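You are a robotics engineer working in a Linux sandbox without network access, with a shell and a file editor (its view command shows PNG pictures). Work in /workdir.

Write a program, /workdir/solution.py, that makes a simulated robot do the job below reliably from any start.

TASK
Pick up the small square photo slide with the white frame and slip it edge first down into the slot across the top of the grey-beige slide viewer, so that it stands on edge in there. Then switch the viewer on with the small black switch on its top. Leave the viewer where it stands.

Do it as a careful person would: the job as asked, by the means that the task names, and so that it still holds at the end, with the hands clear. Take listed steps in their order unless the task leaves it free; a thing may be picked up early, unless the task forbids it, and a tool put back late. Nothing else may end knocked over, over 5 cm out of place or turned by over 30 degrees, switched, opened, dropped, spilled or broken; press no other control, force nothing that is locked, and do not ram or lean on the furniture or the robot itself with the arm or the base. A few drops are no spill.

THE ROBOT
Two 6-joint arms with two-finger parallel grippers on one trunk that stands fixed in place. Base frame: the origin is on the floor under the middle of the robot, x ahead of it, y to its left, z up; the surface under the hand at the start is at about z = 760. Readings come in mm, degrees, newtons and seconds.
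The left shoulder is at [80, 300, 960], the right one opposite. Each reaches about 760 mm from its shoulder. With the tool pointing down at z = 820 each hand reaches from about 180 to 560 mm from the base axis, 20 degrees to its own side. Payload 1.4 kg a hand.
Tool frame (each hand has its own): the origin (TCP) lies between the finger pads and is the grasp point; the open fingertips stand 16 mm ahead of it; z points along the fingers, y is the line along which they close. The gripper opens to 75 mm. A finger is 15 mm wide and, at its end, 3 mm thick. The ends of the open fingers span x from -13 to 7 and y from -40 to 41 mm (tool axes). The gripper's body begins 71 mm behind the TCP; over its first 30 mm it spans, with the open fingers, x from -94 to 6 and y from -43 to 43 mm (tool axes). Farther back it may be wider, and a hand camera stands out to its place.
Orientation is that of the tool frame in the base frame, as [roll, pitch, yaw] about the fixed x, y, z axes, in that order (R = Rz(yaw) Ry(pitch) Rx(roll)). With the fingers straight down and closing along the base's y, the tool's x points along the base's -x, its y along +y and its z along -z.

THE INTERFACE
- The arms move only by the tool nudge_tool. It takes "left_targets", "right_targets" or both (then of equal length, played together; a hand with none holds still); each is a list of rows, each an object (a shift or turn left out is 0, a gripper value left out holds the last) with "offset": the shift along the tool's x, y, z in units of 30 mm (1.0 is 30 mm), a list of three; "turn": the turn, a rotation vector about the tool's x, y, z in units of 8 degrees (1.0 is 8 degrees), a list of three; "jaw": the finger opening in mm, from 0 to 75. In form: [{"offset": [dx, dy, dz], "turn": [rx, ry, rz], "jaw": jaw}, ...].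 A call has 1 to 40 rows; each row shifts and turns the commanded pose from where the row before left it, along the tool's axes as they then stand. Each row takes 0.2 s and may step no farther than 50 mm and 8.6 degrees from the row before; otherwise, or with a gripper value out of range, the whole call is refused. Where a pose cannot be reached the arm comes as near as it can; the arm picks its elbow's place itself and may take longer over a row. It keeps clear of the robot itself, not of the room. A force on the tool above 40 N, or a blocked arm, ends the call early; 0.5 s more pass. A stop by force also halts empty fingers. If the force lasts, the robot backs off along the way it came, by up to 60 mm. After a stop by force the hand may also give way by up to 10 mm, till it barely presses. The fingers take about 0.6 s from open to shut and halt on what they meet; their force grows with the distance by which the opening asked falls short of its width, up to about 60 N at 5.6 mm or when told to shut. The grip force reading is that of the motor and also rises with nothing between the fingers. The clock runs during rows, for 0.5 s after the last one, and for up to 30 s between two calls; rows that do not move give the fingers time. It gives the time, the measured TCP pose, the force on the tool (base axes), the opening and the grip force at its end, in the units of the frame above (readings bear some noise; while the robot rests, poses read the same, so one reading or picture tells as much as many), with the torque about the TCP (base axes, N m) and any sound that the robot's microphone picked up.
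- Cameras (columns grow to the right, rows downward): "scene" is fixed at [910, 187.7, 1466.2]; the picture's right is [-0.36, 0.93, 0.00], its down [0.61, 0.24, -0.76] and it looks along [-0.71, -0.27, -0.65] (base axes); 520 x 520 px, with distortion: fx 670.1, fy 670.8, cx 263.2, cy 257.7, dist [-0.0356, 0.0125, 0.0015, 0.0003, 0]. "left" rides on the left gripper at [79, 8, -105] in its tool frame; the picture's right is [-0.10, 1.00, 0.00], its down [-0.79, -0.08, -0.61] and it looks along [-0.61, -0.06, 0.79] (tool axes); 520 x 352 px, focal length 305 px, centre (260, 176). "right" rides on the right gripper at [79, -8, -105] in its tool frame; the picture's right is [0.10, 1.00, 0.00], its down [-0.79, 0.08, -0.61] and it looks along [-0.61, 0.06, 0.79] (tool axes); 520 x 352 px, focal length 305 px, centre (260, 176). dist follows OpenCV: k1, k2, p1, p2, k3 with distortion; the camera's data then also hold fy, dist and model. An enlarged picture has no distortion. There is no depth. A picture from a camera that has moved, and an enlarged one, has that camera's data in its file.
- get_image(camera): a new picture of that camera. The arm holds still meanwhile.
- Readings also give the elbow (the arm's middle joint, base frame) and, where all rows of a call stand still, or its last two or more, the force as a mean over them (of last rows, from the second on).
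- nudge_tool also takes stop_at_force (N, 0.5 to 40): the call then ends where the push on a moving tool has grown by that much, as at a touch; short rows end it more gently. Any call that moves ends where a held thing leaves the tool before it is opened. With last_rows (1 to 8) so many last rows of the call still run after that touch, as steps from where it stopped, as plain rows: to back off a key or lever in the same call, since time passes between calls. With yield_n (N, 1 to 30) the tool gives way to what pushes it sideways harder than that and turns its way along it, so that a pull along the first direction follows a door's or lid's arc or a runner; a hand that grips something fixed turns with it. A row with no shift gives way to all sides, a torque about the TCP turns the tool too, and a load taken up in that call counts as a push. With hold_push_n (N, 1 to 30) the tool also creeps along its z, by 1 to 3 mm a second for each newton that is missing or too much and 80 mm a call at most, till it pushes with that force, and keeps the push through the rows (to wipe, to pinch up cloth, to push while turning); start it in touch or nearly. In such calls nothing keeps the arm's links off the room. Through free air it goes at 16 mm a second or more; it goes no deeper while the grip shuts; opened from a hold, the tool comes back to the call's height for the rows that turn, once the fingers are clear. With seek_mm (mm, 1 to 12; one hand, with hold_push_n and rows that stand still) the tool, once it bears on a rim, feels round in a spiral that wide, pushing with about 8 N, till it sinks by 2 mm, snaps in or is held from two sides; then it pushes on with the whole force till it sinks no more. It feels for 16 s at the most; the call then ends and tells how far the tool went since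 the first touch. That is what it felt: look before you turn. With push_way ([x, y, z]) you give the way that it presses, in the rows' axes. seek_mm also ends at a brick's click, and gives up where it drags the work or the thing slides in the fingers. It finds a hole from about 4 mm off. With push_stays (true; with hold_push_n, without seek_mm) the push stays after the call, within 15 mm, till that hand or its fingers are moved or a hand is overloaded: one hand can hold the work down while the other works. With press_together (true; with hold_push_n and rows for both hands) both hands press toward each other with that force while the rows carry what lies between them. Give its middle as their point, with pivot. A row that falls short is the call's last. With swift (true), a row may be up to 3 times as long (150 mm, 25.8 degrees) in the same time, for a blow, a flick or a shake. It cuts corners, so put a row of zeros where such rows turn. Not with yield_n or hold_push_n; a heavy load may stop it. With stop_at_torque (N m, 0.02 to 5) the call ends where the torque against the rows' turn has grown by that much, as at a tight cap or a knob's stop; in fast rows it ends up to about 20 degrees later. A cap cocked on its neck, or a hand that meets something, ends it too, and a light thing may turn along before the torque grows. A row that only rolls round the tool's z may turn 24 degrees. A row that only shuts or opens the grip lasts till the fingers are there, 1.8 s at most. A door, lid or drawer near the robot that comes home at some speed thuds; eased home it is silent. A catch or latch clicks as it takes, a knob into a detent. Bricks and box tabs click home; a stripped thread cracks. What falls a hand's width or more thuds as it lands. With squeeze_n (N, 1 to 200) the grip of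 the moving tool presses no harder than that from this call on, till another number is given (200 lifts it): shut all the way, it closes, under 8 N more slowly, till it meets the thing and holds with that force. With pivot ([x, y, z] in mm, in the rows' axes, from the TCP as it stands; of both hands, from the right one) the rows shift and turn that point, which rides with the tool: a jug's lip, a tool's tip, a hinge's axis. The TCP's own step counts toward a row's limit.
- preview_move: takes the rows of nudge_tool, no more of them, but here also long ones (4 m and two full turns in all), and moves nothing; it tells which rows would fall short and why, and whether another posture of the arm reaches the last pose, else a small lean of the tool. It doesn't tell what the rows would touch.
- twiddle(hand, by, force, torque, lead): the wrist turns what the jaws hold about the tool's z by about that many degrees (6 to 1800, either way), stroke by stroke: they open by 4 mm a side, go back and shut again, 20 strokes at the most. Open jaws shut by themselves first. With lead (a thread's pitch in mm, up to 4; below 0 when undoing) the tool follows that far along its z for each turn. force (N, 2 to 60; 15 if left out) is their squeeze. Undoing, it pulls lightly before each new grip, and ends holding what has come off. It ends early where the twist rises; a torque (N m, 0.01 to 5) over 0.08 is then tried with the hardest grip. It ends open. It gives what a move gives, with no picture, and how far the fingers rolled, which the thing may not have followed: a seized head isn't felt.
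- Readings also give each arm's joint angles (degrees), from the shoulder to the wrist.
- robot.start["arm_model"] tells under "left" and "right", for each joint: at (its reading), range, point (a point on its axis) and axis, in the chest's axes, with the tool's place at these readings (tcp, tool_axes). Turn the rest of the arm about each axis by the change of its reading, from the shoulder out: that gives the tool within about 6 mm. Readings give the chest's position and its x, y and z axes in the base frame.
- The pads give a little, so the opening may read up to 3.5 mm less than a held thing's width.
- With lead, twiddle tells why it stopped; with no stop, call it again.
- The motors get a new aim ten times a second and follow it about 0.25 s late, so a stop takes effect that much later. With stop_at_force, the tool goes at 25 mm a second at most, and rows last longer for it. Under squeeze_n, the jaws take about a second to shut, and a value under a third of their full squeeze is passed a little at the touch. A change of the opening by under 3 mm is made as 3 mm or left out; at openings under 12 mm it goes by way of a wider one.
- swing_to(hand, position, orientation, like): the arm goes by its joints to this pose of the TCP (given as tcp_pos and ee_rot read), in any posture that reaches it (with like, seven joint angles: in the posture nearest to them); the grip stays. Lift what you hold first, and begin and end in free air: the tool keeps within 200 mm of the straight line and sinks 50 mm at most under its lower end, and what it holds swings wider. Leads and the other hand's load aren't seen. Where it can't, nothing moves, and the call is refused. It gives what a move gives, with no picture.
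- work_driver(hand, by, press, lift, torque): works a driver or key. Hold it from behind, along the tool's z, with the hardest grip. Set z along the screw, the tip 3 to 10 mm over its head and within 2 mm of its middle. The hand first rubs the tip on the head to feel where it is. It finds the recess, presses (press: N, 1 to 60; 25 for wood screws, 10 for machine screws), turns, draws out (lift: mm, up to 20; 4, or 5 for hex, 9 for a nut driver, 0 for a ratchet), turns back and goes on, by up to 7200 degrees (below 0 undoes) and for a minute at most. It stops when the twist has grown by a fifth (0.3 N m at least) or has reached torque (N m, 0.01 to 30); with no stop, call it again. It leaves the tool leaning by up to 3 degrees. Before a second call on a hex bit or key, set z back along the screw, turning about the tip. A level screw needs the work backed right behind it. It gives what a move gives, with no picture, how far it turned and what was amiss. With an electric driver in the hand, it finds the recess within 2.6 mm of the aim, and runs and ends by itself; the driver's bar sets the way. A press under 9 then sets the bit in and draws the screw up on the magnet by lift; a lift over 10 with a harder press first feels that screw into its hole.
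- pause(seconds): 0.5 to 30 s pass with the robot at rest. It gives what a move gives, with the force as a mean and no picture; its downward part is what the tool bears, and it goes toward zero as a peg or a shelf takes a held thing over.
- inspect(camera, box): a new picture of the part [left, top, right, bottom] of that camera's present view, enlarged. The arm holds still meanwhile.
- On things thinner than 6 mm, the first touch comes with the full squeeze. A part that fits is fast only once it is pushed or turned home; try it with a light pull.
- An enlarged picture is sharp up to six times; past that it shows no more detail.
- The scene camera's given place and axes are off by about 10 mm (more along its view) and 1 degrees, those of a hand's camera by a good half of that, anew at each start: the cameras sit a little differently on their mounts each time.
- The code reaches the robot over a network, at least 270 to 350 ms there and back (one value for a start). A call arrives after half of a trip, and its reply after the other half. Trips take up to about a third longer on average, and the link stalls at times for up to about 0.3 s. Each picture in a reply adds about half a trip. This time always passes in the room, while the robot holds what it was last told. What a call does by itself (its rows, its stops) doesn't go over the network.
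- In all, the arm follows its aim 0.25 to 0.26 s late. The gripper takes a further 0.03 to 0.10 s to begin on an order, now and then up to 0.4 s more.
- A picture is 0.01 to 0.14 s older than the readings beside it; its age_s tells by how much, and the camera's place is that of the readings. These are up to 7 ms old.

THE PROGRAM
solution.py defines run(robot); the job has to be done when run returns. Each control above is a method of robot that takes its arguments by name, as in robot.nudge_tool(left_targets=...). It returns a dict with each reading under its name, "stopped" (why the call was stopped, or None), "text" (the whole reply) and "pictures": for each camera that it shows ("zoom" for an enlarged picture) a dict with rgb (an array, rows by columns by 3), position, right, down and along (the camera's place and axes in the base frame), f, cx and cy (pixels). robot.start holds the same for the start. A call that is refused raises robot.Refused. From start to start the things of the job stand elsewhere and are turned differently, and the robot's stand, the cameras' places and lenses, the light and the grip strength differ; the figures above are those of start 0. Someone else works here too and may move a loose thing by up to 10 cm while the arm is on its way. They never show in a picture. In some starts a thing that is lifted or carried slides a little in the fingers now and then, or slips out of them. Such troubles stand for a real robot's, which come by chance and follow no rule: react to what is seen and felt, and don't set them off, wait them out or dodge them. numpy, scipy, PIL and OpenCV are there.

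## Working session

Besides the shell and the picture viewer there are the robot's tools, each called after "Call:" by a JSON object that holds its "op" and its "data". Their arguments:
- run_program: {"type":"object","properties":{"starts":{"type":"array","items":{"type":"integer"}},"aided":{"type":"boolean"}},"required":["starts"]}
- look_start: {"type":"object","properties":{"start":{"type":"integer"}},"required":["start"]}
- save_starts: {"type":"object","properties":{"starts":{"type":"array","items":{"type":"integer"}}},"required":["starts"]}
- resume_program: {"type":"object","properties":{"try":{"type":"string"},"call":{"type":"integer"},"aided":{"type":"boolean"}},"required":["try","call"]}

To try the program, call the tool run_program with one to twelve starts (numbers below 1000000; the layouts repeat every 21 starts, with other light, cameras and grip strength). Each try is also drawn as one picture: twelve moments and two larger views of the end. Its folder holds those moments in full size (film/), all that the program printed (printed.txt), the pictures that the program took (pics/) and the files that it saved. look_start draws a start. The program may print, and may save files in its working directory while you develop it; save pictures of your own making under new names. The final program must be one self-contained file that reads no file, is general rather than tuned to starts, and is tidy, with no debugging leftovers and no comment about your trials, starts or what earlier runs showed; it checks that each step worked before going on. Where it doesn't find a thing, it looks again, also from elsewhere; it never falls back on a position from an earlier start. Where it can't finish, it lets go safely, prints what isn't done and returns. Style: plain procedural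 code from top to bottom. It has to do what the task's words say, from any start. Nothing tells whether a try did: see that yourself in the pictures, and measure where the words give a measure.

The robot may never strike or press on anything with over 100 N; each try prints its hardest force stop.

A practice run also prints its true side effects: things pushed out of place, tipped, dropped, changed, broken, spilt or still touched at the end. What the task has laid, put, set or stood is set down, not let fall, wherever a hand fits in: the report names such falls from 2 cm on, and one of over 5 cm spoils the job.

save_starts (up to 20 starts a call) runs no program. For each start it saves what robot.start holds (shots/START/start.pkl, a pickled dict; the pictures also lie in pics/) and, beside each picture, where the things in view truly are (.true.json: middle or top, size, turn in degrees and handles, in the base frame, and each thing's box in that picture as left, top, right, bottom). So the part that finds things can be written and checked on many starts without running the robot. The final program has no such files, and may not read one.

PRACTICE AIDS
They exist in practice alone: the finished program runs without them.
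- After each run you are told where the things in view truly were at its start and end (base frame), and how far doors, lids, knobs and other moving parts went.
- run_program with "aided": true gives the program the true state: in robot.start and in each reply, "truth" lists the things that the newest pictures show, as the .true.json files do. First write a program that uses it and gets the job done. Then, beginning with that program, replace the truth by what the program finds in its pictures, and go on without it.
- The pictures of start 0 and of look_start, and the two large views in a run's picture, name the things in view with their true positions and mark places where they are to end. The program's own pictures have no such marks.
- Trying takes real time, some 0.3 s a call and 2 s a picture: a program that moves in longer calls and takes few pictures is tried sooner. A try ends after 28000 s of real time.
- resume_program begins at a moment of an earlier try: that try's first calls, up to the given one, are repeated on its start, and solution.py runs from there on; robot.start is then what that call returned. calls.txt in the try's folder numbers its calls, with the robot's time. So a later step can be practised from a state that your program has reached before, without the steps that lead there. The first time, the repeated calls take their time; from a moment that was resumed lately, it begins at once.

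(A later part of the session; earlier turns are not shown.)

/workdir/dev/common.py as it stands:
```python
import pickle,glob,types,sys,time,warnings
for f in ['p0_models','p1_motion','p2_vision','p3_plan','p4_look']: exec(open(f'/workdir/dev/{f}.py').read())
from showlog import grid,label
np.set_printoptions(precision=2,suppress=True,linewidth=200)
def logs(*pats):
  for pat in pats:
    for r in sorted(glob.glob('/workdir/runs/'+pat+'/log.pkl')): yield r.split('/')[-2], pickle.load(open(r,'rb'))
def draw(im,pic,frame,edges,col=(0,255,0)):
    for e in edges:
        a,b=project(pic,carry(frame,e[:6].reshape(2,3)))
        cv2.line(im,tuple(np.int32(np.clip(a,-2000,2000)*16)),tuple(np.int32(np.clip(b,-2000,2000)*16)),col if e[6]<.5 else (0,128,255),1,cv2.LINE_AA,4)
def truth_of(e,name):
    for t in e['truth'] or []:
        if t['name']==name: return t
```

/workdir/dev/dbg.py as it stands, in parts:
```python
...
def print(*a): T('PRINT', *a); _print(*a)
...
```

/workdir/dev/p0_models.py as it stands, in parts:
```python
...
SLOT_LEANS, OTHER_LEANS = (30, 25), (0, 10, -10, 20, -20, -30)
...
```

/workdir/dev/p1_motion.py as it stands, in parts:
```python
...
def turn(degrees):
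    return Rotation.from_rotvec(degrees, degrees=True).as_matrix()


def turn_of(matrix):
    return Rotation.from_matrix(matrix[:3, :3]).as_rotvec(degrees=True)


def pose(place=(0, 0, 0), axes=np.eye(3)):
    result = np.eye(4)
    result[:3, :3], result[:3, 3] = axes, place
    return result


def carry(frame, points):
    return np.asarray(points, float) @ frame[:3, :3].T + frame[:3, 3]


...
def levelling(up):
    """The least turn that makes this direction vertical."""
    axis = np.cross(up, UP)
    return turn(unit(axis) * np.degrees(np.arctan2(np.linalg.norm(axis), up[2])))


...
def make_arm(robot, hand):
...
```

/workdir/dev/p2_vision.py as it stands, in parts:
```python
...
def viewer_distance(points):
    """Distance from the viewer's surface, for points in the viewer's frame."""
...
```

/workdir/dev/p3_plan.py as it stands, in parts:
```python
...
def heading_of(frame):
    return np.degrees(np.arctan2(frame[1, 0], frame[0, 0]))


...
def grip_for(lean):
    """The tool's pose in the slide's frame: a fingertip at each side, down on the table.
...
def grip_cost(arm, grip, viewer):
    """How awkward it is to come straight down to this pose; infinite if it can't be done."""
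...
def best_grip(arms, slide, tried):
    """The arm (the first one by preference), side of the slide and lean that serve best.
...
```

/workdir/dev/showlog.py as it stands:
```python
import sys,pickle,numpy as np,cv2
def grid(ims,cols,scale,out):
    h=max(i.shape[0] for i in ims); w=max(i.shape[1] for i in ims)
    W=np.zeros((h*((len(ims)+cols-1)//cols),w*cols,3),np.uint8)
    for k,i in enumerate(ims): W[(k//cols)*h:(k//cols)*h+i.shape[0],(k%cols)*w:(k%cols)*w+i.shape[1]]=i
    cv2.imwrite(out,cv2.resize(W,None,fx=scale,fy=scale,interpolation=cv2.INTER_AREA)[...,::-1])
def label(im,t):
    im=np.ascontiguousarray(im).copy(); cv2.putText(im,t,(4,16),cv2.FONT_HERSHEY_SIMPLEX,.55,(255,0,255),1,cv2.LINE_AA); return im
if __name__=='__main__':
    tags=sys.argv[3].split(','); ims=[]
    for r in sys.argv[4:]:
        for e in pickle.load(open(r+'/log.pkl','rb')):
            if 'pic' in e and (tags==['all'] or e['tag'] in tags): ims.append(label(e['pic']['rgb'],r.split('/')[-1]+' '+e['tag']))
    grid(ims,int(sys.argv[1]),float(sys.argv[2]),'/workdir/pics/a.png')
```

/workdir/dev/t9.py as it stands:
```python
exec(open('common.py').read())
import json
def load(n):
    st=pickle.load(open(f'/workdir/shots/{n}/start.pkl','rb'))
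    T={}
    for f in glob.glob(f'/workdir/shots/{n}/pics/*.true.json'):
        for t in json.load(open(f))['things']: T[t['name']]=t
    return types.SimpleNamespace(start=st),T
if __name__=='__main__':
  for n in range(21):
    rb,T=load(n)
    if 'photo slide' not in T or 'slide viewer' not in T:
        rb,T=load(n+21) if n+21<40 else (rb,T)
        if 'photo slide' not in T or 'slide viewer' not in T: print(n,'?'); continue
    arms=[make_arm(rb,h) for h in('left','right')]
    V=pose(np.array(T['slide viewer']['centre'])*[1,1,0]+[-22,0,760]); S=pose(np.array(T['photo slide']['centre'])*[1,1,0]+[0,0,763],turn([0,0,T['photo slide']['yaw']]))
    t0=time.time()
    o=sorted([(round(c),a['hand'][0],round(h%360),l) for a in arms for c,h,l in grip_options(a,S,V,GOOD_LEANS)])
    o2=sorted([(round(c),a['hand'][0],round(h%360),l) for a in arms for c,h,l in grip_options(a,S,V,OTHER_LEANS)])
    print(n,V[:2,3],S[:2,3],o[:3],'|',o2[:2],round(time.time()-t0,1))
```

View /workdir/pics/a.png

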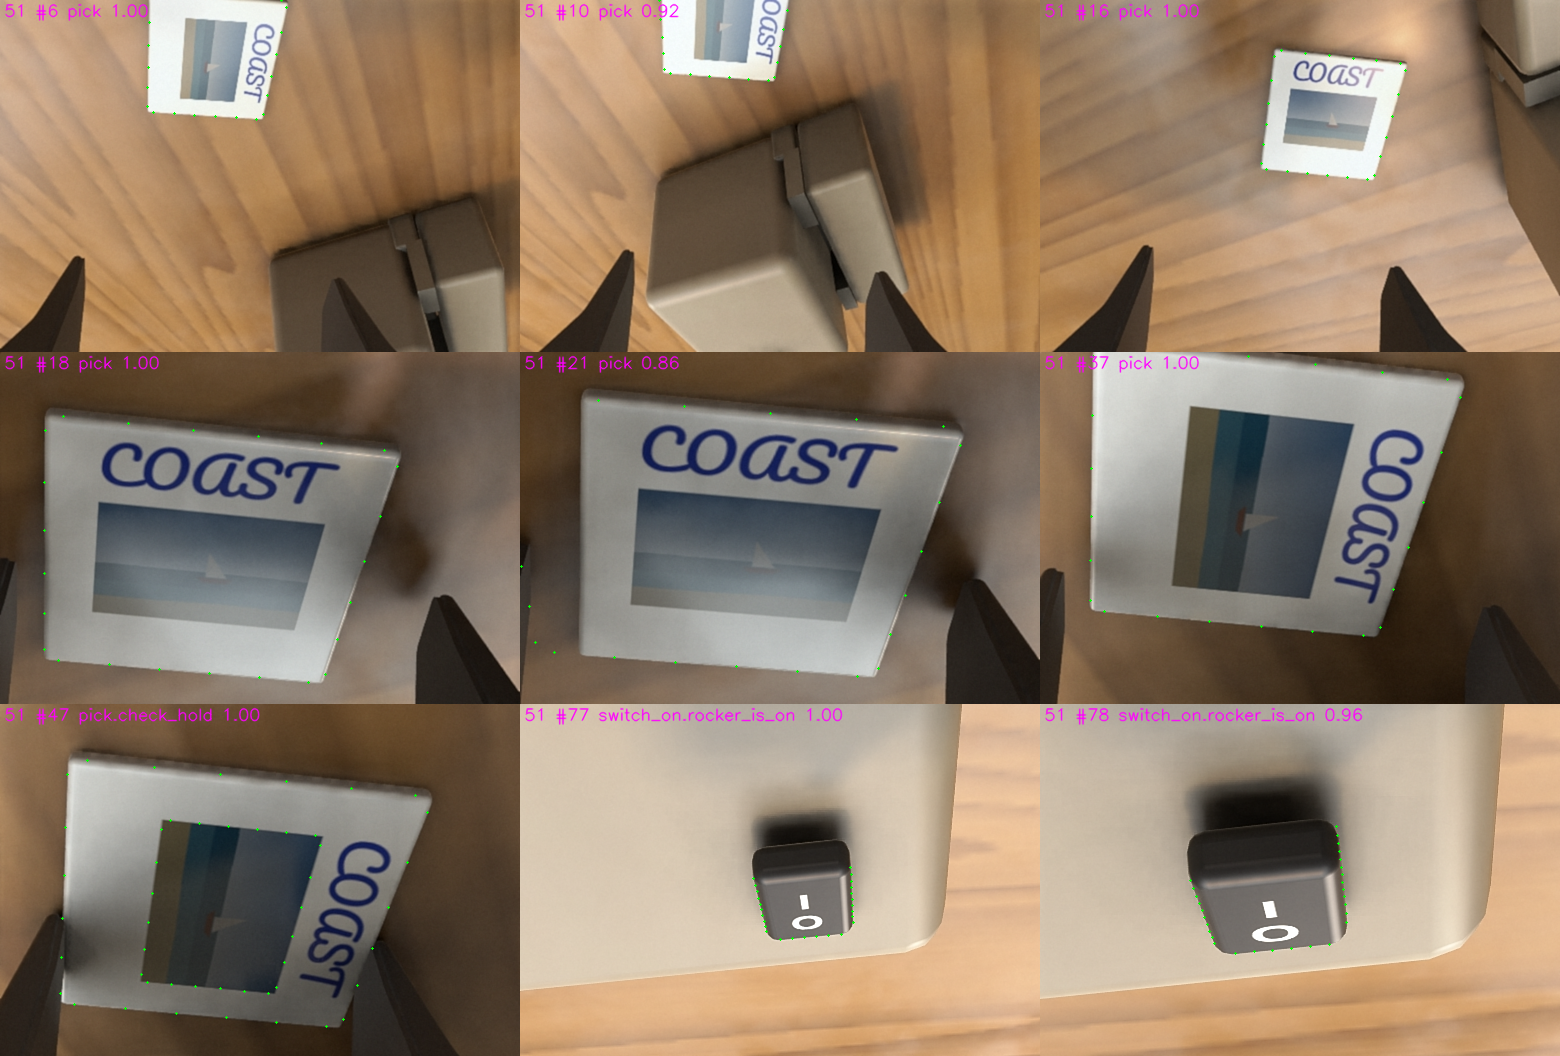

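```bash
cd /workdir; for r in runs/021_* runs/022_start4[89] runs/022_start5[045]; do echo $r; sed -n '/^press/,$p' $r/trace.txt | grep -E "press|toe|HEARD" | cut -c1-100; done; sed -n 95,140p runs/022_start52/trace.txt | cut -c1-170; grep -B3 -A3 "clear way\|beside" runs/022_start4[89]/trace.txt | cut -c1-200
```

```text
runs/021_start3
runs/022_start48
press left -17
      toe [ 38.9  25.5 101. ] F [11.9 -5.8  1.1]
      toe [37.  23.8 97.2] F [ 4.9 -1.8  0.8]
      toe [38.4 24.5 94.5] F [ 8.2 -4.9  1.4]
      toe [39.4 23.7 97.4] F [-7.   3.3 -1.2]
      toe [37.8 24.9 94.2] F [ 6.9 -3.8  2. ]
HEARD switch_on.press_rocker ['heard: click'] t 129.0
      toe [35.3 26.1 89.6] F [-6.2  2.4  1. ]
      toe [34.7 25.8 91. ] F [ 0.4  0.1 -1.3]
      toe [ 39.8  25.2 116.5] F [-8.3  4.9 -2.5]
runs/022_start49
press left -45
      toe [ 37.9  25.4 102.5] F [ 0.9 -0.2  2. ]
      toe [ 37.4  25.2 100.1] F [-0.2  1.5  2. ]
      toe [37.7 25.6 95. ] F [ 0.5 -0.7  1.9]
      toe [38.6 24.9 95.6] F [0.6 0.2 0.8]
      toe [38.9 24.4 90. ] F [-1.6  2.1  2.1]
      toe [39.1 25.2 89.5] F [-4.6  2.9  3. ]
HEARD switch_on.press_rocker ['heard: click'] t 111.2
      toe [37.  26.7 84.1] F [-5.8  3.9  4.1]
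      toe [34.7 26.2 85.5] F [-3.5  2.4 -1.8]
      toe [ 42.   22.9 126.4] F [-0.4  0.6 -3.1]
runs/022_start50
press left -17
      toe [ 38.8  24.4 104. ] F [ 4.7 -3.2  1.9]
      toe [ 37.7  25.9 100.8] F [-0.6  0.3  1.6]
      toe [37.  24.1 95.8] F [-4.6  3.4  0.6]
      toe [37.6 25.1 95.9] F [-7.3  3.6  0.6]
      toe [37.6 25.  95.6] F [ 1.2 -1.4  5.5]
HEARD switch_on.press_rocker ['heard: click'] t 90.8
      toe [35.7 25.3 92.4] F [ 1.  -1.4  7.1]
      toe [36.8 25.5 93.6] F [ 1.2 -1.6  1.2]
      toe [ 39.4  24.3 113.2] F [-4.7  2.1 -2.5]
runs/022_start54
press right -22
      toe [35.9 23.9 98.2] F [10.4  6.7  0.6]
      toe [37.1 23.6 99.5] F [-2.5 -2.5 -0.1]
      toe [37.9 25.7 95.9] F [5.8 3.2 0.3]
      toe [39.2 25.5 93.5] F [4.9 3.9 4.9]
      toe [39.2 25.4 92.8] F [-1.7 -1.1  3. ]
      toe [38.7 25.1 92.1] F [-6.8 -4.7  4.7]
      toe [38.8 25.2 91.7] F [2.  3.2 9.9]
HEARD switch_on.press_rocker ['heard: click'] t 121.6
      toe [36.  24.5 87.4] F [-8.8 -4.9  7.8]
      toe [36.2 25.5 93.4] F [-8.5 -5.5 -2.5]
      toe [ 42.8  27.1 130.3] F [-12.7  -8.9  -3.1]
runs/022_start55
press left -17
      toe [ 38.4  23.8 102.8] F [ 2.9 -0.9  1.7]
      toe [ 38.6  24.2 102.5] F [-1.8  1.2  1.4]
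      toe [37.6 24.9 99.8] F [-5.6  4.1 -1. ]
      toe [38.8 24.6 97.8] F [ 0.3 -0.1  2.5]
      toe [37.5 24.8 95.1] F [ 1.7 -1.4  1.2]
      toe [37.8 25.3 94.6] F [ 3.5 -2.1  0.7]
      toe [37.9 25.  94.7] F [ 1.4 -0.6  1. ]
      toe [38.1 25.4 94.3] F [ 2.9 -1.8  3.9]
      toe [37.5 25.4 93.4] F [-4.4  2.3  3.7]
      toe [37.4 25.8 93.3] F [-2.1  0.5  6.7]
HEARD switch_on.press_rocker ['heard: click'] t 215.3
      toe [35.1 26.3 89. ] F [-4.9  4.3  5.7]
      toe [36.8 24.8 93.7] F [-4.3  2.7 -2.8]
      toe [ 41.   25.5 121.1] F [-1.9  1.6 -2.8]
#40 face_viewer t 154.9 tcp [397.   11.  915.7] jaw 75.0 S [469.0, 20.0, 807.0] 97 V [493.0, 20.0, 802.0]
      [0.88, 0.56, 0.88, 0.46, 0.86] [474.2  20.5 762.6] -2.0 tilt [ 0.1 -0.2] trust 1.0 
#41 stands_in_slot t 154.9 tcp [397.   11.  915.7] jaw 75.0 S [469.0, 20.0, 807.0] 97 V [493.0, 20.0, 802.0]
      [0.86, 0.5] False [  1.7   0.4   5.9  -0.6 -11.8   0.1]
PRINT Looking again: the slide was not found
#42 survey t 163.9 tcp [327.8 -14.8 926.3] jaw 75.0 S [469.0, 20.0, 807.0] 97 V [493.0, 20.0, 802.0]
      [0.91, 0.58, 0.51, 0.91, 0.35] [473.1  16.4 766.4] -2.6 tilt [ 0.4 -2.1] trust 1.0 
#43 survey t 167.3 tcp [329.9 152.2 929. ] jaw 75.0 S [469.0, 20.0, 807.0] 97 V [493.0, 20.0, 802.0]
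#44 survey t 170.6 tcp [378.6  74.7 920.2] jaw 75.0 S [469.0, 20.0, 807.0] 97 V [493.0, 20.0, 802.0]
      [0.78, 0.76, 0.77, 0.71, 0.51] [466.5  17.  754.5] -2.9 tilt [1.4 0.6] trust 1.0 
#45 survey t 173.6 tcp [270.1  39.6 931.1] jaw 75.0 S [469.0, 20.0, 807.0] 97 V [493.0, 20.0, 802.0]
      [0.82, 0.71, 0.57, 0.78, 0.82] [473.1  11.8 761.7] -2.8 tilt [ 0.8 -1.8] trust 1.0 
#46 survey t 177.3 tcp [381.  236.  917.4] jaw 75.0 S [469.0, 20.0, 807.0] 97 V [493.0, 20.0, 802.0]
      [0.84, 0.8, 0.42, 0.71, 0.83] [458.5  23.9 785.9] -1.6 tilt [-2.2 -4.8] trust 1.0 
#47 survey t 180.5 tcp [439.  159.2 917.4] jaw 75.0 S [469.0, 20.0, 807.0] 97 V [493.0, 20.0, 802.0]
      [0.81, 0.81, 0.5, 0.55, 0.81] [466.6  17.2 780.1] 0.6 tilt [-4.3 -4.4] trust 1.0 
#48 survey t 183.6 tcp [449.3  60.1 929.8] jaw 75.0 S [469.0, 20.0, 807.0] 97 V [493.0, 20.0, 802.0]
      [0.71, 0.7, 0.65, 0.55, 0.41, 0.89] [742.6 310.6 842. ] -75.5 tilt [ -5.5 -15.4] trust 0.9 
PRINT Looking again: no hand can get at the slide where it lies
#49 survey t 187.4 tcp [334.7 149.4 929.6] jaw 75.0 S [469.0, 20.0, 807.0] 97 V [493.0, 20.0, 802.0]
#50 survey t 190.5 tcp [268.7  40.7 932.6] jaw 75.0 S [469.0, 20.0, 807.0] 97 V [493.0, 20.0, 802.0]
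#51 survey t 194.2 tcp [378.6 235.5 914. ] jaw 75.0 S [469.0, 20.0, 807.0] 97 V [493.0, 20.0, 802.0]
#52 survey t 197.5 tcp [440.4 160.2 919.5] jaw 75.0 S [469.0, 20.0, 807.0] 97 V [493.0, 20.0, 802.0]
#53 survey t 201.7 tcp [293.6 267.7 934.8] jaw 75.0 S [469.0, 20.0, 807.0] 97 V [493.0, 20.0, 802.0]
PRINT Looking again: the viewer was not found
#54 survey t 204.8 tcp [328.6 152.6 927.8] jaw 75.0 S [469.0, 20.0, 807.0] 97 V [493.0, 20.0, 802.0]
#55 survey t 208.0 tcp [269.4  39.  929.5] jaw 75.0 S [469.0, 20.0, 807.0] 97 V [493.0, 20.0, 802.0]
#56 survey t 211.6 tcp [380.6 234.7 918. ] jaw 75.0 S [469.0, 20.0, 807.0] 97 V [493.0, 20.0, 802.0]
#57 survey t 215.2 tcp [440.8 160.4 917.7] jaw 75.0 S [469.0, 20.0, 807.0] 97 V [493.0, 20.0, 802.0]
#58 survey t 219.5 tcp [290.8 269.3 932.5] jaw 75.0 S [469.0, 20.0, 807.0] 97 V [493.0, 20.0, 802.0]
PRINT Looking again: the viewer was not found
#59 survey t 222.6 tcp [330.8 150.9 927.9] jaw 75.0 S [469.0, 20.0, 807.0] 97 V [493.0, 20.0, 802.0]
#60 survey t 225.8 tcp [268.7  39.3 929.7] jaw 75.0 S [469.0, 20.0, 807.0] 97 V [493.0, 20.0, 802.0]
#61 survey t 229.4 tcp [380.  236.6 916.3] jaw 75.0 S [469.0, 20.0, 807.0] 97 V [493.0, 20.0, 802.0]
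#62 survey t 232.7 tcp [440.1 160.9 921.3] jaw 75.0 S [469.0, 20.0, 807.0] 97 V [493.0, 20.0, 802.0]
#63 survey t 237.1 tcp [289.8 268.  929.5] jaw 75.0 S [469.0, 20.0, 807.0] 97 V [493.0, 20.0, 802.0]
PRINT Looking again: the viewer was not found
#64 survey t 240.2 tcp [330.1 149.7 930.4] jaw 75.0 S [469.0, 20.0, 807.0] 97 V [493.0, 20.0, 802.0]
#65 survey t 243.4 tcp [270.1  41.5 928.2] jaw 75.0 S [469.0, 20.0, 807.0] 97 V [493.0, 20.0, 802.0]
#66 survey t 247.0 tcp [380.1 235.4 916.3] jaw 75.0 S [469.0, 20.0, 807.0] 97 V [493.0, 20.0, 802.0]
#67 survey t 250.3 tcp [440.  157.9 920.7] jaw 75.0 S [469.0, 20.0, 807.0] 97 V [493.0, 20.0, 802.0]
#68 survey t 254.6 tcp [292.8 269.1 931.1] jaw 75.0 S [469.0, 20.0, 807.0] 97 V [493.0, 20.0, 802.0]
PRINT Looking again: the viewer was not found
#69 survey t 257.7 tcp [330.9 151.9 929. ] jaw 75.0 S [469.0, 20.0, 807.0] 97 V [493.0, 20.0, 802.0]
#70 survey t 260.8 tcp [267.5  39.7 930.8] jaw 75.0 S [469.0, 20.0, 807.0] 97 V [493.0, 20.0, 802.0]
#71 survey t 264.4 tcp [379.8 237.1 917.1] jaw 75.0 S [469.0, 20.0, 807.0] 97 V [493.0, 20.0, 802.0]
runs/022_start48/trace.txt-      [0.95] [378.8 -97.1 762.5] -39.6 tilt [ 1.6 -5.1] trust 0.3 
runs/022_start48/trace.txt-#12 pick t 45.1 tcp [ 391.9 -108.   780.3] jaw 65.8 S [378.0, -96.0, 761.0] 0 V [493.0, 70.0, 802.0]
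runs/022_start48/trace.txt-      [0.9] [378.8 -96.7 762. ] -39.6 tilt [ 1.5 -5. ] trust 0.3 
runs/022_start48/trace.txt:PRINT Looking again: the fingers did not come down beside the slide
runs/022_start48/trace.txt-#13 survey t 51.4 tcp [329.6  16.4 929. ] jaw 74.9 S [378.0, -96.0, 761.0] 0 V [493.0, 70.0, 802.0]
runs/022_start48/trace.txt-      [0.92, 0.57, 0.46, 0.92, 0.89] [476.4  65.9 767. ] 1.2 tilt [ 3.2 -1.7] trust 1.0 
runs/022_start48/trace.txt-      [0.92, 0.57, 0.46, 0.92, 0.89, 1.0] [ 389.3 -103.6  765.9] -40.1 tilt [ 2.7 -1.1] trust 0.4 
--
runs/022_start49/trace.txt-      [1.0, 0.5] True [-0.5  0.5  1.   0.1 -6.5  0.2]
runs/022_start49/trace.txt-#23 switch_on.face_viewer t 91.3 tcp [447.3  23.2 913.8] jaw 74.9 S [523.0, 19.0, 807.0] 90 V [544.0, 20.0, 802.0]
runs/022_start49/trace.txt-      [0.94, 0.57, 0.92, 0.49, 0.93] [528.   34.5 753.9] 1.1 tilt [-4.9 -2.2] trust 1.0 
runs/022_start49/trace.txt:PRINT Looking again: there is no clear way to a pose
runs/022_start49/trace.txt-#24 switch_on.face_viewer t 93.7 tcp [453.2  31.6 908. ] jaw 74.9 S [523.0, 19.0, 807.0] 90 V [544.0, 20.0, 802.0]
runs/022_start49/trace.txt-      [0.92, 0.49, 0.56, 0.52, 0.56] [528.5  33.9 755.7] 0.9 tilt [-5.  -2.1] trust 1.0 
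runs/022_start49/trace.txt:PRINT Looking again: there is no clear way to a pose
runs/022_start49/trace.txt-#25 switch_on.face_viewer t 96.0 tcp [454.4  32.3 910.5] jaw 74.9 S [523.0, 19.0, 807.0] 90 V [544.0, 20.0, 802.0]
runs/022_start49/trace.txt-      [0.89, 0.54, 0.46, 0.49, 0.49] [528.2  34.1 756. ] 0.3 tilt [-4.8 -2. ] trust 1.0 
runs/022_start49/trace.txt-#26 switch_on.rocker_is_on t 99.5 tcp [557.   59.3 902.8] jaw 0.0 S [523.0, 19.0, 807.0] 90 V [544.0, 20.0, 802.0]sed: can't read runs/021_start3/trace.txt: No such file or directory
```

```bash
cd /workdir; sed -n 1,32p runs/022_start48/trace.txt | cut -c1-170; grep -B6 -A4 STOP runs/022_start55/trace.txt | cut -c1-200; cat > dev/t27.py <<'E'
import os; os.chdir('/workdir/dev')
exec(open('t9.py').read().split("if __name__")[0])
rng=np.random.default_rng(int(sys.argv[1]))
res=[]
for n in range(21):
    rb,T=load(n)
    for k in range(3):
        arms=[make_arm(rb,h) for h in('right','left')]
        V=pose(np.array(T['slide viewer']['centre'])*[1,1,0]+[-22.5,0,760])
        for a in arms: a['viewer']=V; a['tilt']=turn([*rng.normal(0,2.5,2),0])
        while True:
            an=rng.uniform(0,6.283); p=np.array(T['photo slide']['centre'])*[1,1,0]+[0,0,761.5]+rng.uniform(60,95)*np.array([np.cos(an),np.sin(an),0])
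            q=carry(np.linalg.inv(V),p)+[0,0,10]
            if viewer_distance(q)>45 and q[0]>-95: break
        S=pose(p,turn([0,0,T['photo slide']['yaw']]))
        t0=time.time()
        try:
            a,side,lean=best_grip(arms,S,[]); c=grip_cost(a,side@grip_for(lean),V); r=(a['hand'],round(heading_of(side)%360),lean,round(c))
        except Setback: r=None
        print(n,V[:2,3],p[:2].round(),round(viewer_distance(q)),r,round(time.time()-t0,1)) if r is None or r[3]>14 else 0
        res.append(r)
print(sum(r is None for r in res),len(res),sum(r is not None and r[2] in SLOT_LEANS for r in res))
E
python3 dev/t27.py 0 & python3 dev/t27.py 1 > /tmp/o1; wait; cat /tmp/o1
```

```text
eye right [-1.9  7.   5.1  0.1  0.  -0.1]
eye left [ 6.8  2.  -7.4 -0.3 -0.   0.5]
#0 survey t 11.2 tcp [328.7  15.7 932.5] jaw 74.9 S [378.0, -96.0, 761.0] 0 V [493.0, 70.0, 802.0]
      [0.86, 0.87, 0.5, 0.69, 0.75] [476.3  65.  765.2] 1.2 tilt [ 2.9 -1.6] trust 1.0 
      [0.86, 0.87, 0.5, 0.69, 0.75, 1.0] [ 388.6 -104.   765. ] -40.4 tilt [ 2.6 -1.1] trust 0.4 
GRIP right 140 30 at [ 388.6 -104. ]
#1 pick t 15.8 tcp [ 401.7 -117.   869.2] jaw 66.0 S [378.0, -96.0, 761.0] 0 V [493.0, 70.0, 802.0]
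      [1.0] [375.2 -97.4 764. ] -39.8 tilt [ 2.7 -1.2] trust 0.0 
#2 pick t 18.8 tcp [ 384.9 -108.   810.3] jaw 66.0 S [378.0, -96.0, 761.0] 0 V [493.0, 70.0, 802.0]
      [1.0] [376.8 -95.9 763.6] -39.6 tilt [ 2.6 -1.8] trust 0.3 
#3 pick t 22.9 tcp [ 390.3 -105.9  786. ] jaw 66.0 S [378.0, -96.0, 761.0] 0 V [493.0, 70.0, 802.0]
      [0.95] [377.7 -96.8 763. ] -39.7 tilt [ 2.2 -2.8] trust 0.4 
#4 pick t 24.9 tcp [ 390.5 -105.4  779.7] jaw 66.0 S [378.0, -96.0, 761.0] 0 V [493.0, 70.0, 802.0]
      [0.95] [377.8 -96.6 762.6] -39.6 tilt [ 2.1 -3.6] trust 0.4 
#5 pick t 28.6 tcp [ 389.7 -107.4  784.3] jaw 66.0 S [378.0, -96.0, 761.0] 0 V [493.0, 70.0, 802.0]
      [1.0] [380.3 -97.6 763. ] -39.8 tilt [ 2.4 -5.6] trust 0.4 
#6 pick t 31.3 tcp [ 391.8 -107.3  785.8] jaw 66.0 S [378.0, -96.0, 761.0] 0 V [493.0, 70.0, 802.0]
      [0.85] [379.7 -98.1 763.1] -39.8 tilt [ 2.2 -5.3] trust 0.3 
#7 pick t 33.3 tcp [ 390.7 -107.7  781.7] jaw 65.8 S [378.0, -96.0, 761.0] 0 V [493.0, 70.0, 802.0]
      [0.9] [379.7 -98.1 763. ] -39.8 tilt [ 2.  -5.2] trust 0.3 
#8 pick t 35.1 tcp [ 390.3 -106.7  781.4] jaw 65.8 S [378.0, -96.0, 761.0] 0 V [493.0, 70.0, 802.0]
      [0.85] [379.  -97.  762.9] -39.6 tilt [ 2.  -5.1] trust 0.3 
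#9 pick t 39.7 tcp [ 391.9 -108.5  781.4] jaw 66.0 S [378.0, -96.0, 761.0] 0 V [493.0, 70.0, 802.0]
      [0.95] [378.9 -97.  763. ] -39.5 tilt [ 1.8 -5.1] trust 0.3 
#10 pick t 41.5 tcp [ 392.1 -108.9  781.1] jaw 66.0 S [378.0, -96.0, 761.0] 0 V [493.0, 70.0, 802.0]
      [0.9] [379.1 -97.4 762.7] -39.6 tilt [ 1.8 -5.1] trust 0.3 
#11 pick t 43.2 tcp [ 391.9 -108.5  780.9] jaw 65.8 S [378.0, -96.0, 761.0] 0 V [493.0, 70.0, 802.0]
      [0.95] [378.8 -97.1 762.5] -39.6 tilt [ 1.6 -5.1] trust 0.3 
#12 pick t 45.1 tcp [ 391.9 -108.   780.3] jaw 65.8 S [378.0, -96.0, 761.0] 0 V [493.0, 70.0, 802.0]
      [0.9] [378.8 -96.7 762. ] -39.6 tilt [ 1.5 -5. ] trust 0.3 
PRINT Looking again: the fingers did not come down beside the slide
#13 survey t 51.4 tcp [329.6  16.4 929. ] jaw 74.9 S [378.0, -96.0, 761.0] 0 V [493.0, 70.0, 802.0]
#19 pick t 93.4 tcp [ 402.4 -226.8  777.8] jaw 66.7 S [392.0, -212.0, 761.0] 0 V [443.0, 20.0, 802.0]
      [1.0] [ 391.5 -212.4  760.8] 124.6 tilt [-1.5 -0.9] trust 0.5 
#20 pick.check_hold t 96.6 tcp [ 402.3 -226.3  778. ] jaw 49.0 S [392.0, -210.0, 762.0] 0 V [443.0, 20.0, 802.0]
      [0.41, 1.0] held change [ 0.5 -0.8  0.3 -0.7  2.8  0.5] raw [ 0.3 -0.7  2.8]
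#21 pick.check_hold t 101.5 tcp [ 401.5 -226.8  884.3] jaw 49.0 S [390.0, -209.0, 864.0] 4 V [443.0, 20.0, 802.0]
      [0.37, 1.0] held change [ 0.5 -0.3 -2.4  0.   4.4 -1.1] raw [-2.4  0.   4.4]
STOP present stopped in row 14 (right hand): the held thing left the tool; the commanded pose is now the measured one t 106.9 [382.4  21.4 966.1] 14.0
PRINT Looking again: stopped in row 14 (right hand): the held thing left the tool; the commanded pose is now the measured one
#22 survey t 108.8 tcp [328.6  16.7 929. ] jaw 75.0 S [310.0, 65.0, 761.0] 0 V [443.0, 20.0, 802.0]
      [0.89, 0.62, 0.56, 0.53, 0.43] [420.7  20.7 760.8] -1.5 tilt [-2.3 -0.5] trust 1.0 
#23 survey t 112.5 tcp [ 331.1 -150.9  931.1] jaw 75.0 S [310.0, 65.0, 761.0] 0 V [443.0, 20.0, 802.0]
5 [470.5  20. ] [ 464. -152.] 122 ('right', 326, 30, 15) 0.4
6 [470.5  70. ] [ 467. -120.] 140 ('right', 318, 30, 20) 0.4
7 [520.5  20. ] [552. -78.] 48 None 0.4
9 [520.5  20. ] [ 495. -112.] 82 ('right', 329, 30, 20) 0.4
9 [520.5  20. ] [536. -75.] 45 None 0.4
13 [420.5  20. ] [ 607. -138.] 156 None 0.4
20 [470.5  70. ] [ 460. -110.] 130 ('right', 321, 30, 16) 0.4
3 63 48
7 [520.5  20. ] [498. -84.] 54 ('right', 126, 10, 15) 0.4
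9 [520.5  20. ] [ 637. -173.] 150 None 0.3
11 [470.5  70. ] [629. -43.] 105 None 0.4
13 [420.5  20. ] [546. -81.] 73 ('right', 245, -30, 16) 0.4
2 63 38
```

```bash
cd /workdir; cat dev/t21.py | head -30; cat > dev/t28.py <<'E'
import os; os.chdir('/workdir/dev')
exec(open('common.py').read())
# logged fits of whole-viewer searches: which rule picks best?
rows=[]
for name,log in logs('019_*','020_*','021_*','022_*'):
    for k,e in enumerate(log):
        if not (e['tag'].endswith('survey') or e['tag'].endswith('face_viewer')): continue
        v=truth_of(e,'slide viewer'); fits=[f for f in e['fits'] if len(f[1])>45]
        if not v or not fits: continue
        cam=e['tool']@e['eye']; out=[]
        for f in fits:
            w=cam@f[0]; tl=turn_of(levelling(w[:3,2])); w2=pose(e['tool'][:3,3],turn(tl)@e['tool'][:3,:3])@e['eye']@f[0]
            out.append((f[2],*(w2[:3,3]-(np.array(v['centre'])*[1,1,0]+[-22.5,0,760])),*turn_of(turn(tl)@e['tool'][:3,:3]@e['read'][:3,:3].T)[:2],np.isfinite(f[3]).all() and f[3][2],f[3][4]))
        rows.append((name,k,e['hand'],np.array(out)))
pickle.dump(rows,open('/tmp/rows.pkl','wb'))
for name,k,h,o in rows:
    b=o[o[:,0].argmax()]
    if b[0]>=0.72 and (abs(b[3])>12 or np.abs(b[1:3]).max()>16):
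        print(name,k,h,'best',b,'| others',[x[[0,1,2,3]].round(2).tolist() for x in o if 0.7<x[0] and abs(x[3]-b[3])>4])
print(len(rows))
E
python3 dev/t28.py
```

```text
# benchmark of viewer tracking: old vs new edge measure
exec(open('common.py').read())
from multiprocessing import Pool
OLD={}
for f in ['p0_models','p1_motion','old_p2']: exec(open(f'/workdir/dev/{f}.py').read(),OLD)
def pic_of(e):
    p=dict(e['pic']); c=p['rgb'].astype(np.float32); m=np.unpackbits(e['mask'])[:c.shape[0]*c.shape[1]].reshape(c.shape[:2]); c[m>0]=np.nan; p['clear']=c; return p
items=[(n,k,e) for n,L in logs(*sys.argv[1:]) for k,e in enumerate(L) if 'track_viewer' in e['tag']]
def job(i):
    n,k,e=items[i]; p=pic_of(e); f=e['fits'][0]; sp=np.array(f[5],float); rng=np.random.default_rng(i)
    c=[fit_edges(p,f[0]@stepped(np.eye(4),rng.normal(size=6)*sp*0.7*(j>0)),viewer_edges,sp) for j in range(4)]+[fit_edges(p,f[4],viewer_edges,sp)]
    ref=max(c,key=lambda x:x[1])
    P=[0,0,50] if 'switch' not in e['tag'] else PRESS
    err=lambda a: np.linalg.norm(carry(a,P)-carry(ref[0],P))
    gs=[ref[0]@stepped(np.eye(4),rng.normal(size=6)*sp*[1,1,1,.3,.3,.5]) for j in range(4)]
    new=[fit_edges(p,g,viewer_edges,sp) for g in gs]; old=[OLD['fit_edges'](p,g,viewer_edges,sp) for g in gs]
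    return n,k,e['tag'],ref[1],f[2],err(f[0]),err(c[-1][0]),np.array([err(x[0]) for x in new]),np.array([err(x[0]) for x in old])
if __name__=='__main__':
  cv2.setNumThreads(1)
  with Pool(2) as P: R=P.map(job,range(len(items)))
  for r in R:
    if max(r[5],r[6],r[7].max())>2.5 or r[3]<.7: print(r[0],r[1],r[2][-28:],'ref %.2f logged %.2f err logged %.1f new %.1f'%r[3:7],r[7].round(1),r[8].round(1))
  print(len(R),'new>2.5',np.mean([r[7]>2.5 for r in R]),'old>2.5',np.mean([r[8]>2.5 for r in R]),'median',np.median([r[7] for r in R]),np.median([r[8] for r in R]))
019_start0 18 right best [ 0.86 -3.37 17.13 12.66 -4.9   3.13  0.21  0.19] | others []
019_start0 37 right best [ 0.85 -0.01  5.22 12.24 -5.58  2.59  0.26  0.17] | others []
019_start18 2 right best [ 0.94 60.69 33.73 26.56  4.72 -5.34  5.57  1.36] | others [[0.89, 1.59, 18.57, 4.85]]
020_start0 22 right best [ 0.92 -3.62 16.86 14.04 -4.94  2.96  0.2   0.18] | others []
022_start52 36 right best [ 0.73  5.62 -6.16 14.68  2.42 -2.44  0.91  0.36] | others []
022_start52 46 left best [  0.84 -11.98   3.87  25.91  -2.24  -4.76   0.7    0.35] | others [[0.8, -10.1, -0.09, 2.78], [0.71, -11.41, -16.35, -5.15]]
022_start52 47 left best [ 0.81 -3.85 -2.75 20.08 -4.27 -4.39  0.52  0.26] | others [[0.81, -4.27, 0.12, -4.18], [0.81, -4.49, 0.11, -4.3]]
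022_start52 51 left best [  0.74  23.   -32.52  10.08  -6.19  -8.13   2.32   0.76] | others []
022_start52 56 left best [  0.75  37.92 -37.39  14.31  -6.77 -12.71   2.     0.82] | others []
022_start52 66 left best [  0.75  21.57 -30.83   6.73  -5.35  -7.59   2.36   0.73] | others []
022_start52 67 left best [ 0.74 -5.65 -7.16 18.74 -5.24 -2.74  0.74  0.23] | others []
022_start52 71 left best [  0.78  17.89 -30.11   6.85  -5.4   -6.79   2.09   0.66] | others []
022_start52 81 right best [ 0.82  5.83 -5.4  15.39  2.83 -2.24  0.9   0.34] | others []
022_start53 6 right best [ 0.81 -5.35 -9.14 29.99 -1.72 -7.9   1.16  0.48] | others [[0.78, 3.7, -9.09, 4.69]]
022_start53 25 right best [ 0.79 -4.52 -7.83 29.53 -1.41 -7.69  1.27  0.51] | others [[0.77, 3.13, -8.49, 5.7], [0.76, 3.26, -8.27, 5.09]]
022_start54 0 right best [ 0.83 -8.66  4.87 28.49 -1.76 -5.47  0.83  0.36] | others [[0.82, -2.11, 3.87, 8.07]]
181
```

```bash
cd /workdir; ls runs/022_start50 runs/022_start50/film; cat runs/022_start55/trace.txt | sed -n '/#22 /,/GRIP/p' | cut -c1-160; python3 - <<'E'
import cv2,glob
fs=sorted(glob.glob('/workdir/runs/022_start50/film/*'))
print([cv2.imread(f).shape for f in fs][:3])
E
```

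```text
runs/022_start50:
calls.txt
film
film.png
log.pkl
moves.pkl
pics
printed.txt
solution.py
trace.txt

runs/022_start50/film:
00_0s.png
01_12s.png
02_20s.png
03_30s.png
04_36s.png
05_49s.png
06_54s.png
07_65s.png
08_74s.png
09_87s.png
10_93s.png
11_98s.png
#22 survey t 108.8 tcp [328.6  16.7 929. ] jaw 75.0 S [310.0, 65.0, 761.0] 0 V [443.0, 20.0, 802.0]
      [0.89, 0.62, 0.56, 0.53, 0.43] [420.7  20.7 760.8] -1.5 tilt [-2.3 -0.5] trust 1.0 
#23 survey t 112.5 tcp [ 331.1 -150.9  931.1] jaw 75.0 S [310.0, 65.0, 761.0] 0 V [443.0, 20.0, 802.0]
      [0.89, 0.89, 0.43, 0.52, 0.29] [425.8  21.  765.9] -2.9 tilt [-0.9 -0.2] trust 1.0 
#24 survey t 115.7 tcp [379.5 -75.4 919.5] jaw 75.0 S [310.0, 65.0, 761.0] 0 V [443.0, 20.0, 802.0]
      [0.87, 0.53, 0.42, 0.35, 0.87] [421.9  22.2 758.8] -1.3 tilt [-2.3  0.1] trust 1.0 
#25 survey t 118.6 tcp [269.7 -39.8 930.6] jaw 75.0 S [310.0, 65.0, 761.0] 0 V [443.0, 20.0, 802.0]
      [0.92, 0.59, 0.88, 0.87, 0.9] [420.4  20.4 766.2] -1.0 tilt [-2.1 -1.6] trust 1.0 
      [0.92, 0.59, 0.88, 0.87, 0.9, 1.0] [312.3  70.3 765.5] -75.3 tilt [-1.6 -1. ] trust 0.5 
GRIP left 15 30 at [312.3  70.3]
[(400, 640, 3), (400, 640, 3), (400, 640, 3)]
```

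```bash
cd /workdir; python3 - <<'E'
import cv2,glob,pickle,numpy as np
fs=sorted(glob.glob('/workdir/runs/022_start50/film/*'))
a=[cv2.imread(f) for f in fs[5:7]]
L=pickle.load(open('runs/022_start55/log.pkl','rb')); M=pickle.load(open('runs/022_start52/log.pkl','rb'))
b=[cv2.resize(x['pic']['rgb'][...,::-1],(640,400)) for x in (L[27],M[13])]
cv2.imwrite('pics/a.png',np.vstack([np.hstack(a),np.hstack(b)]))
E
```

```text
(no output)
```

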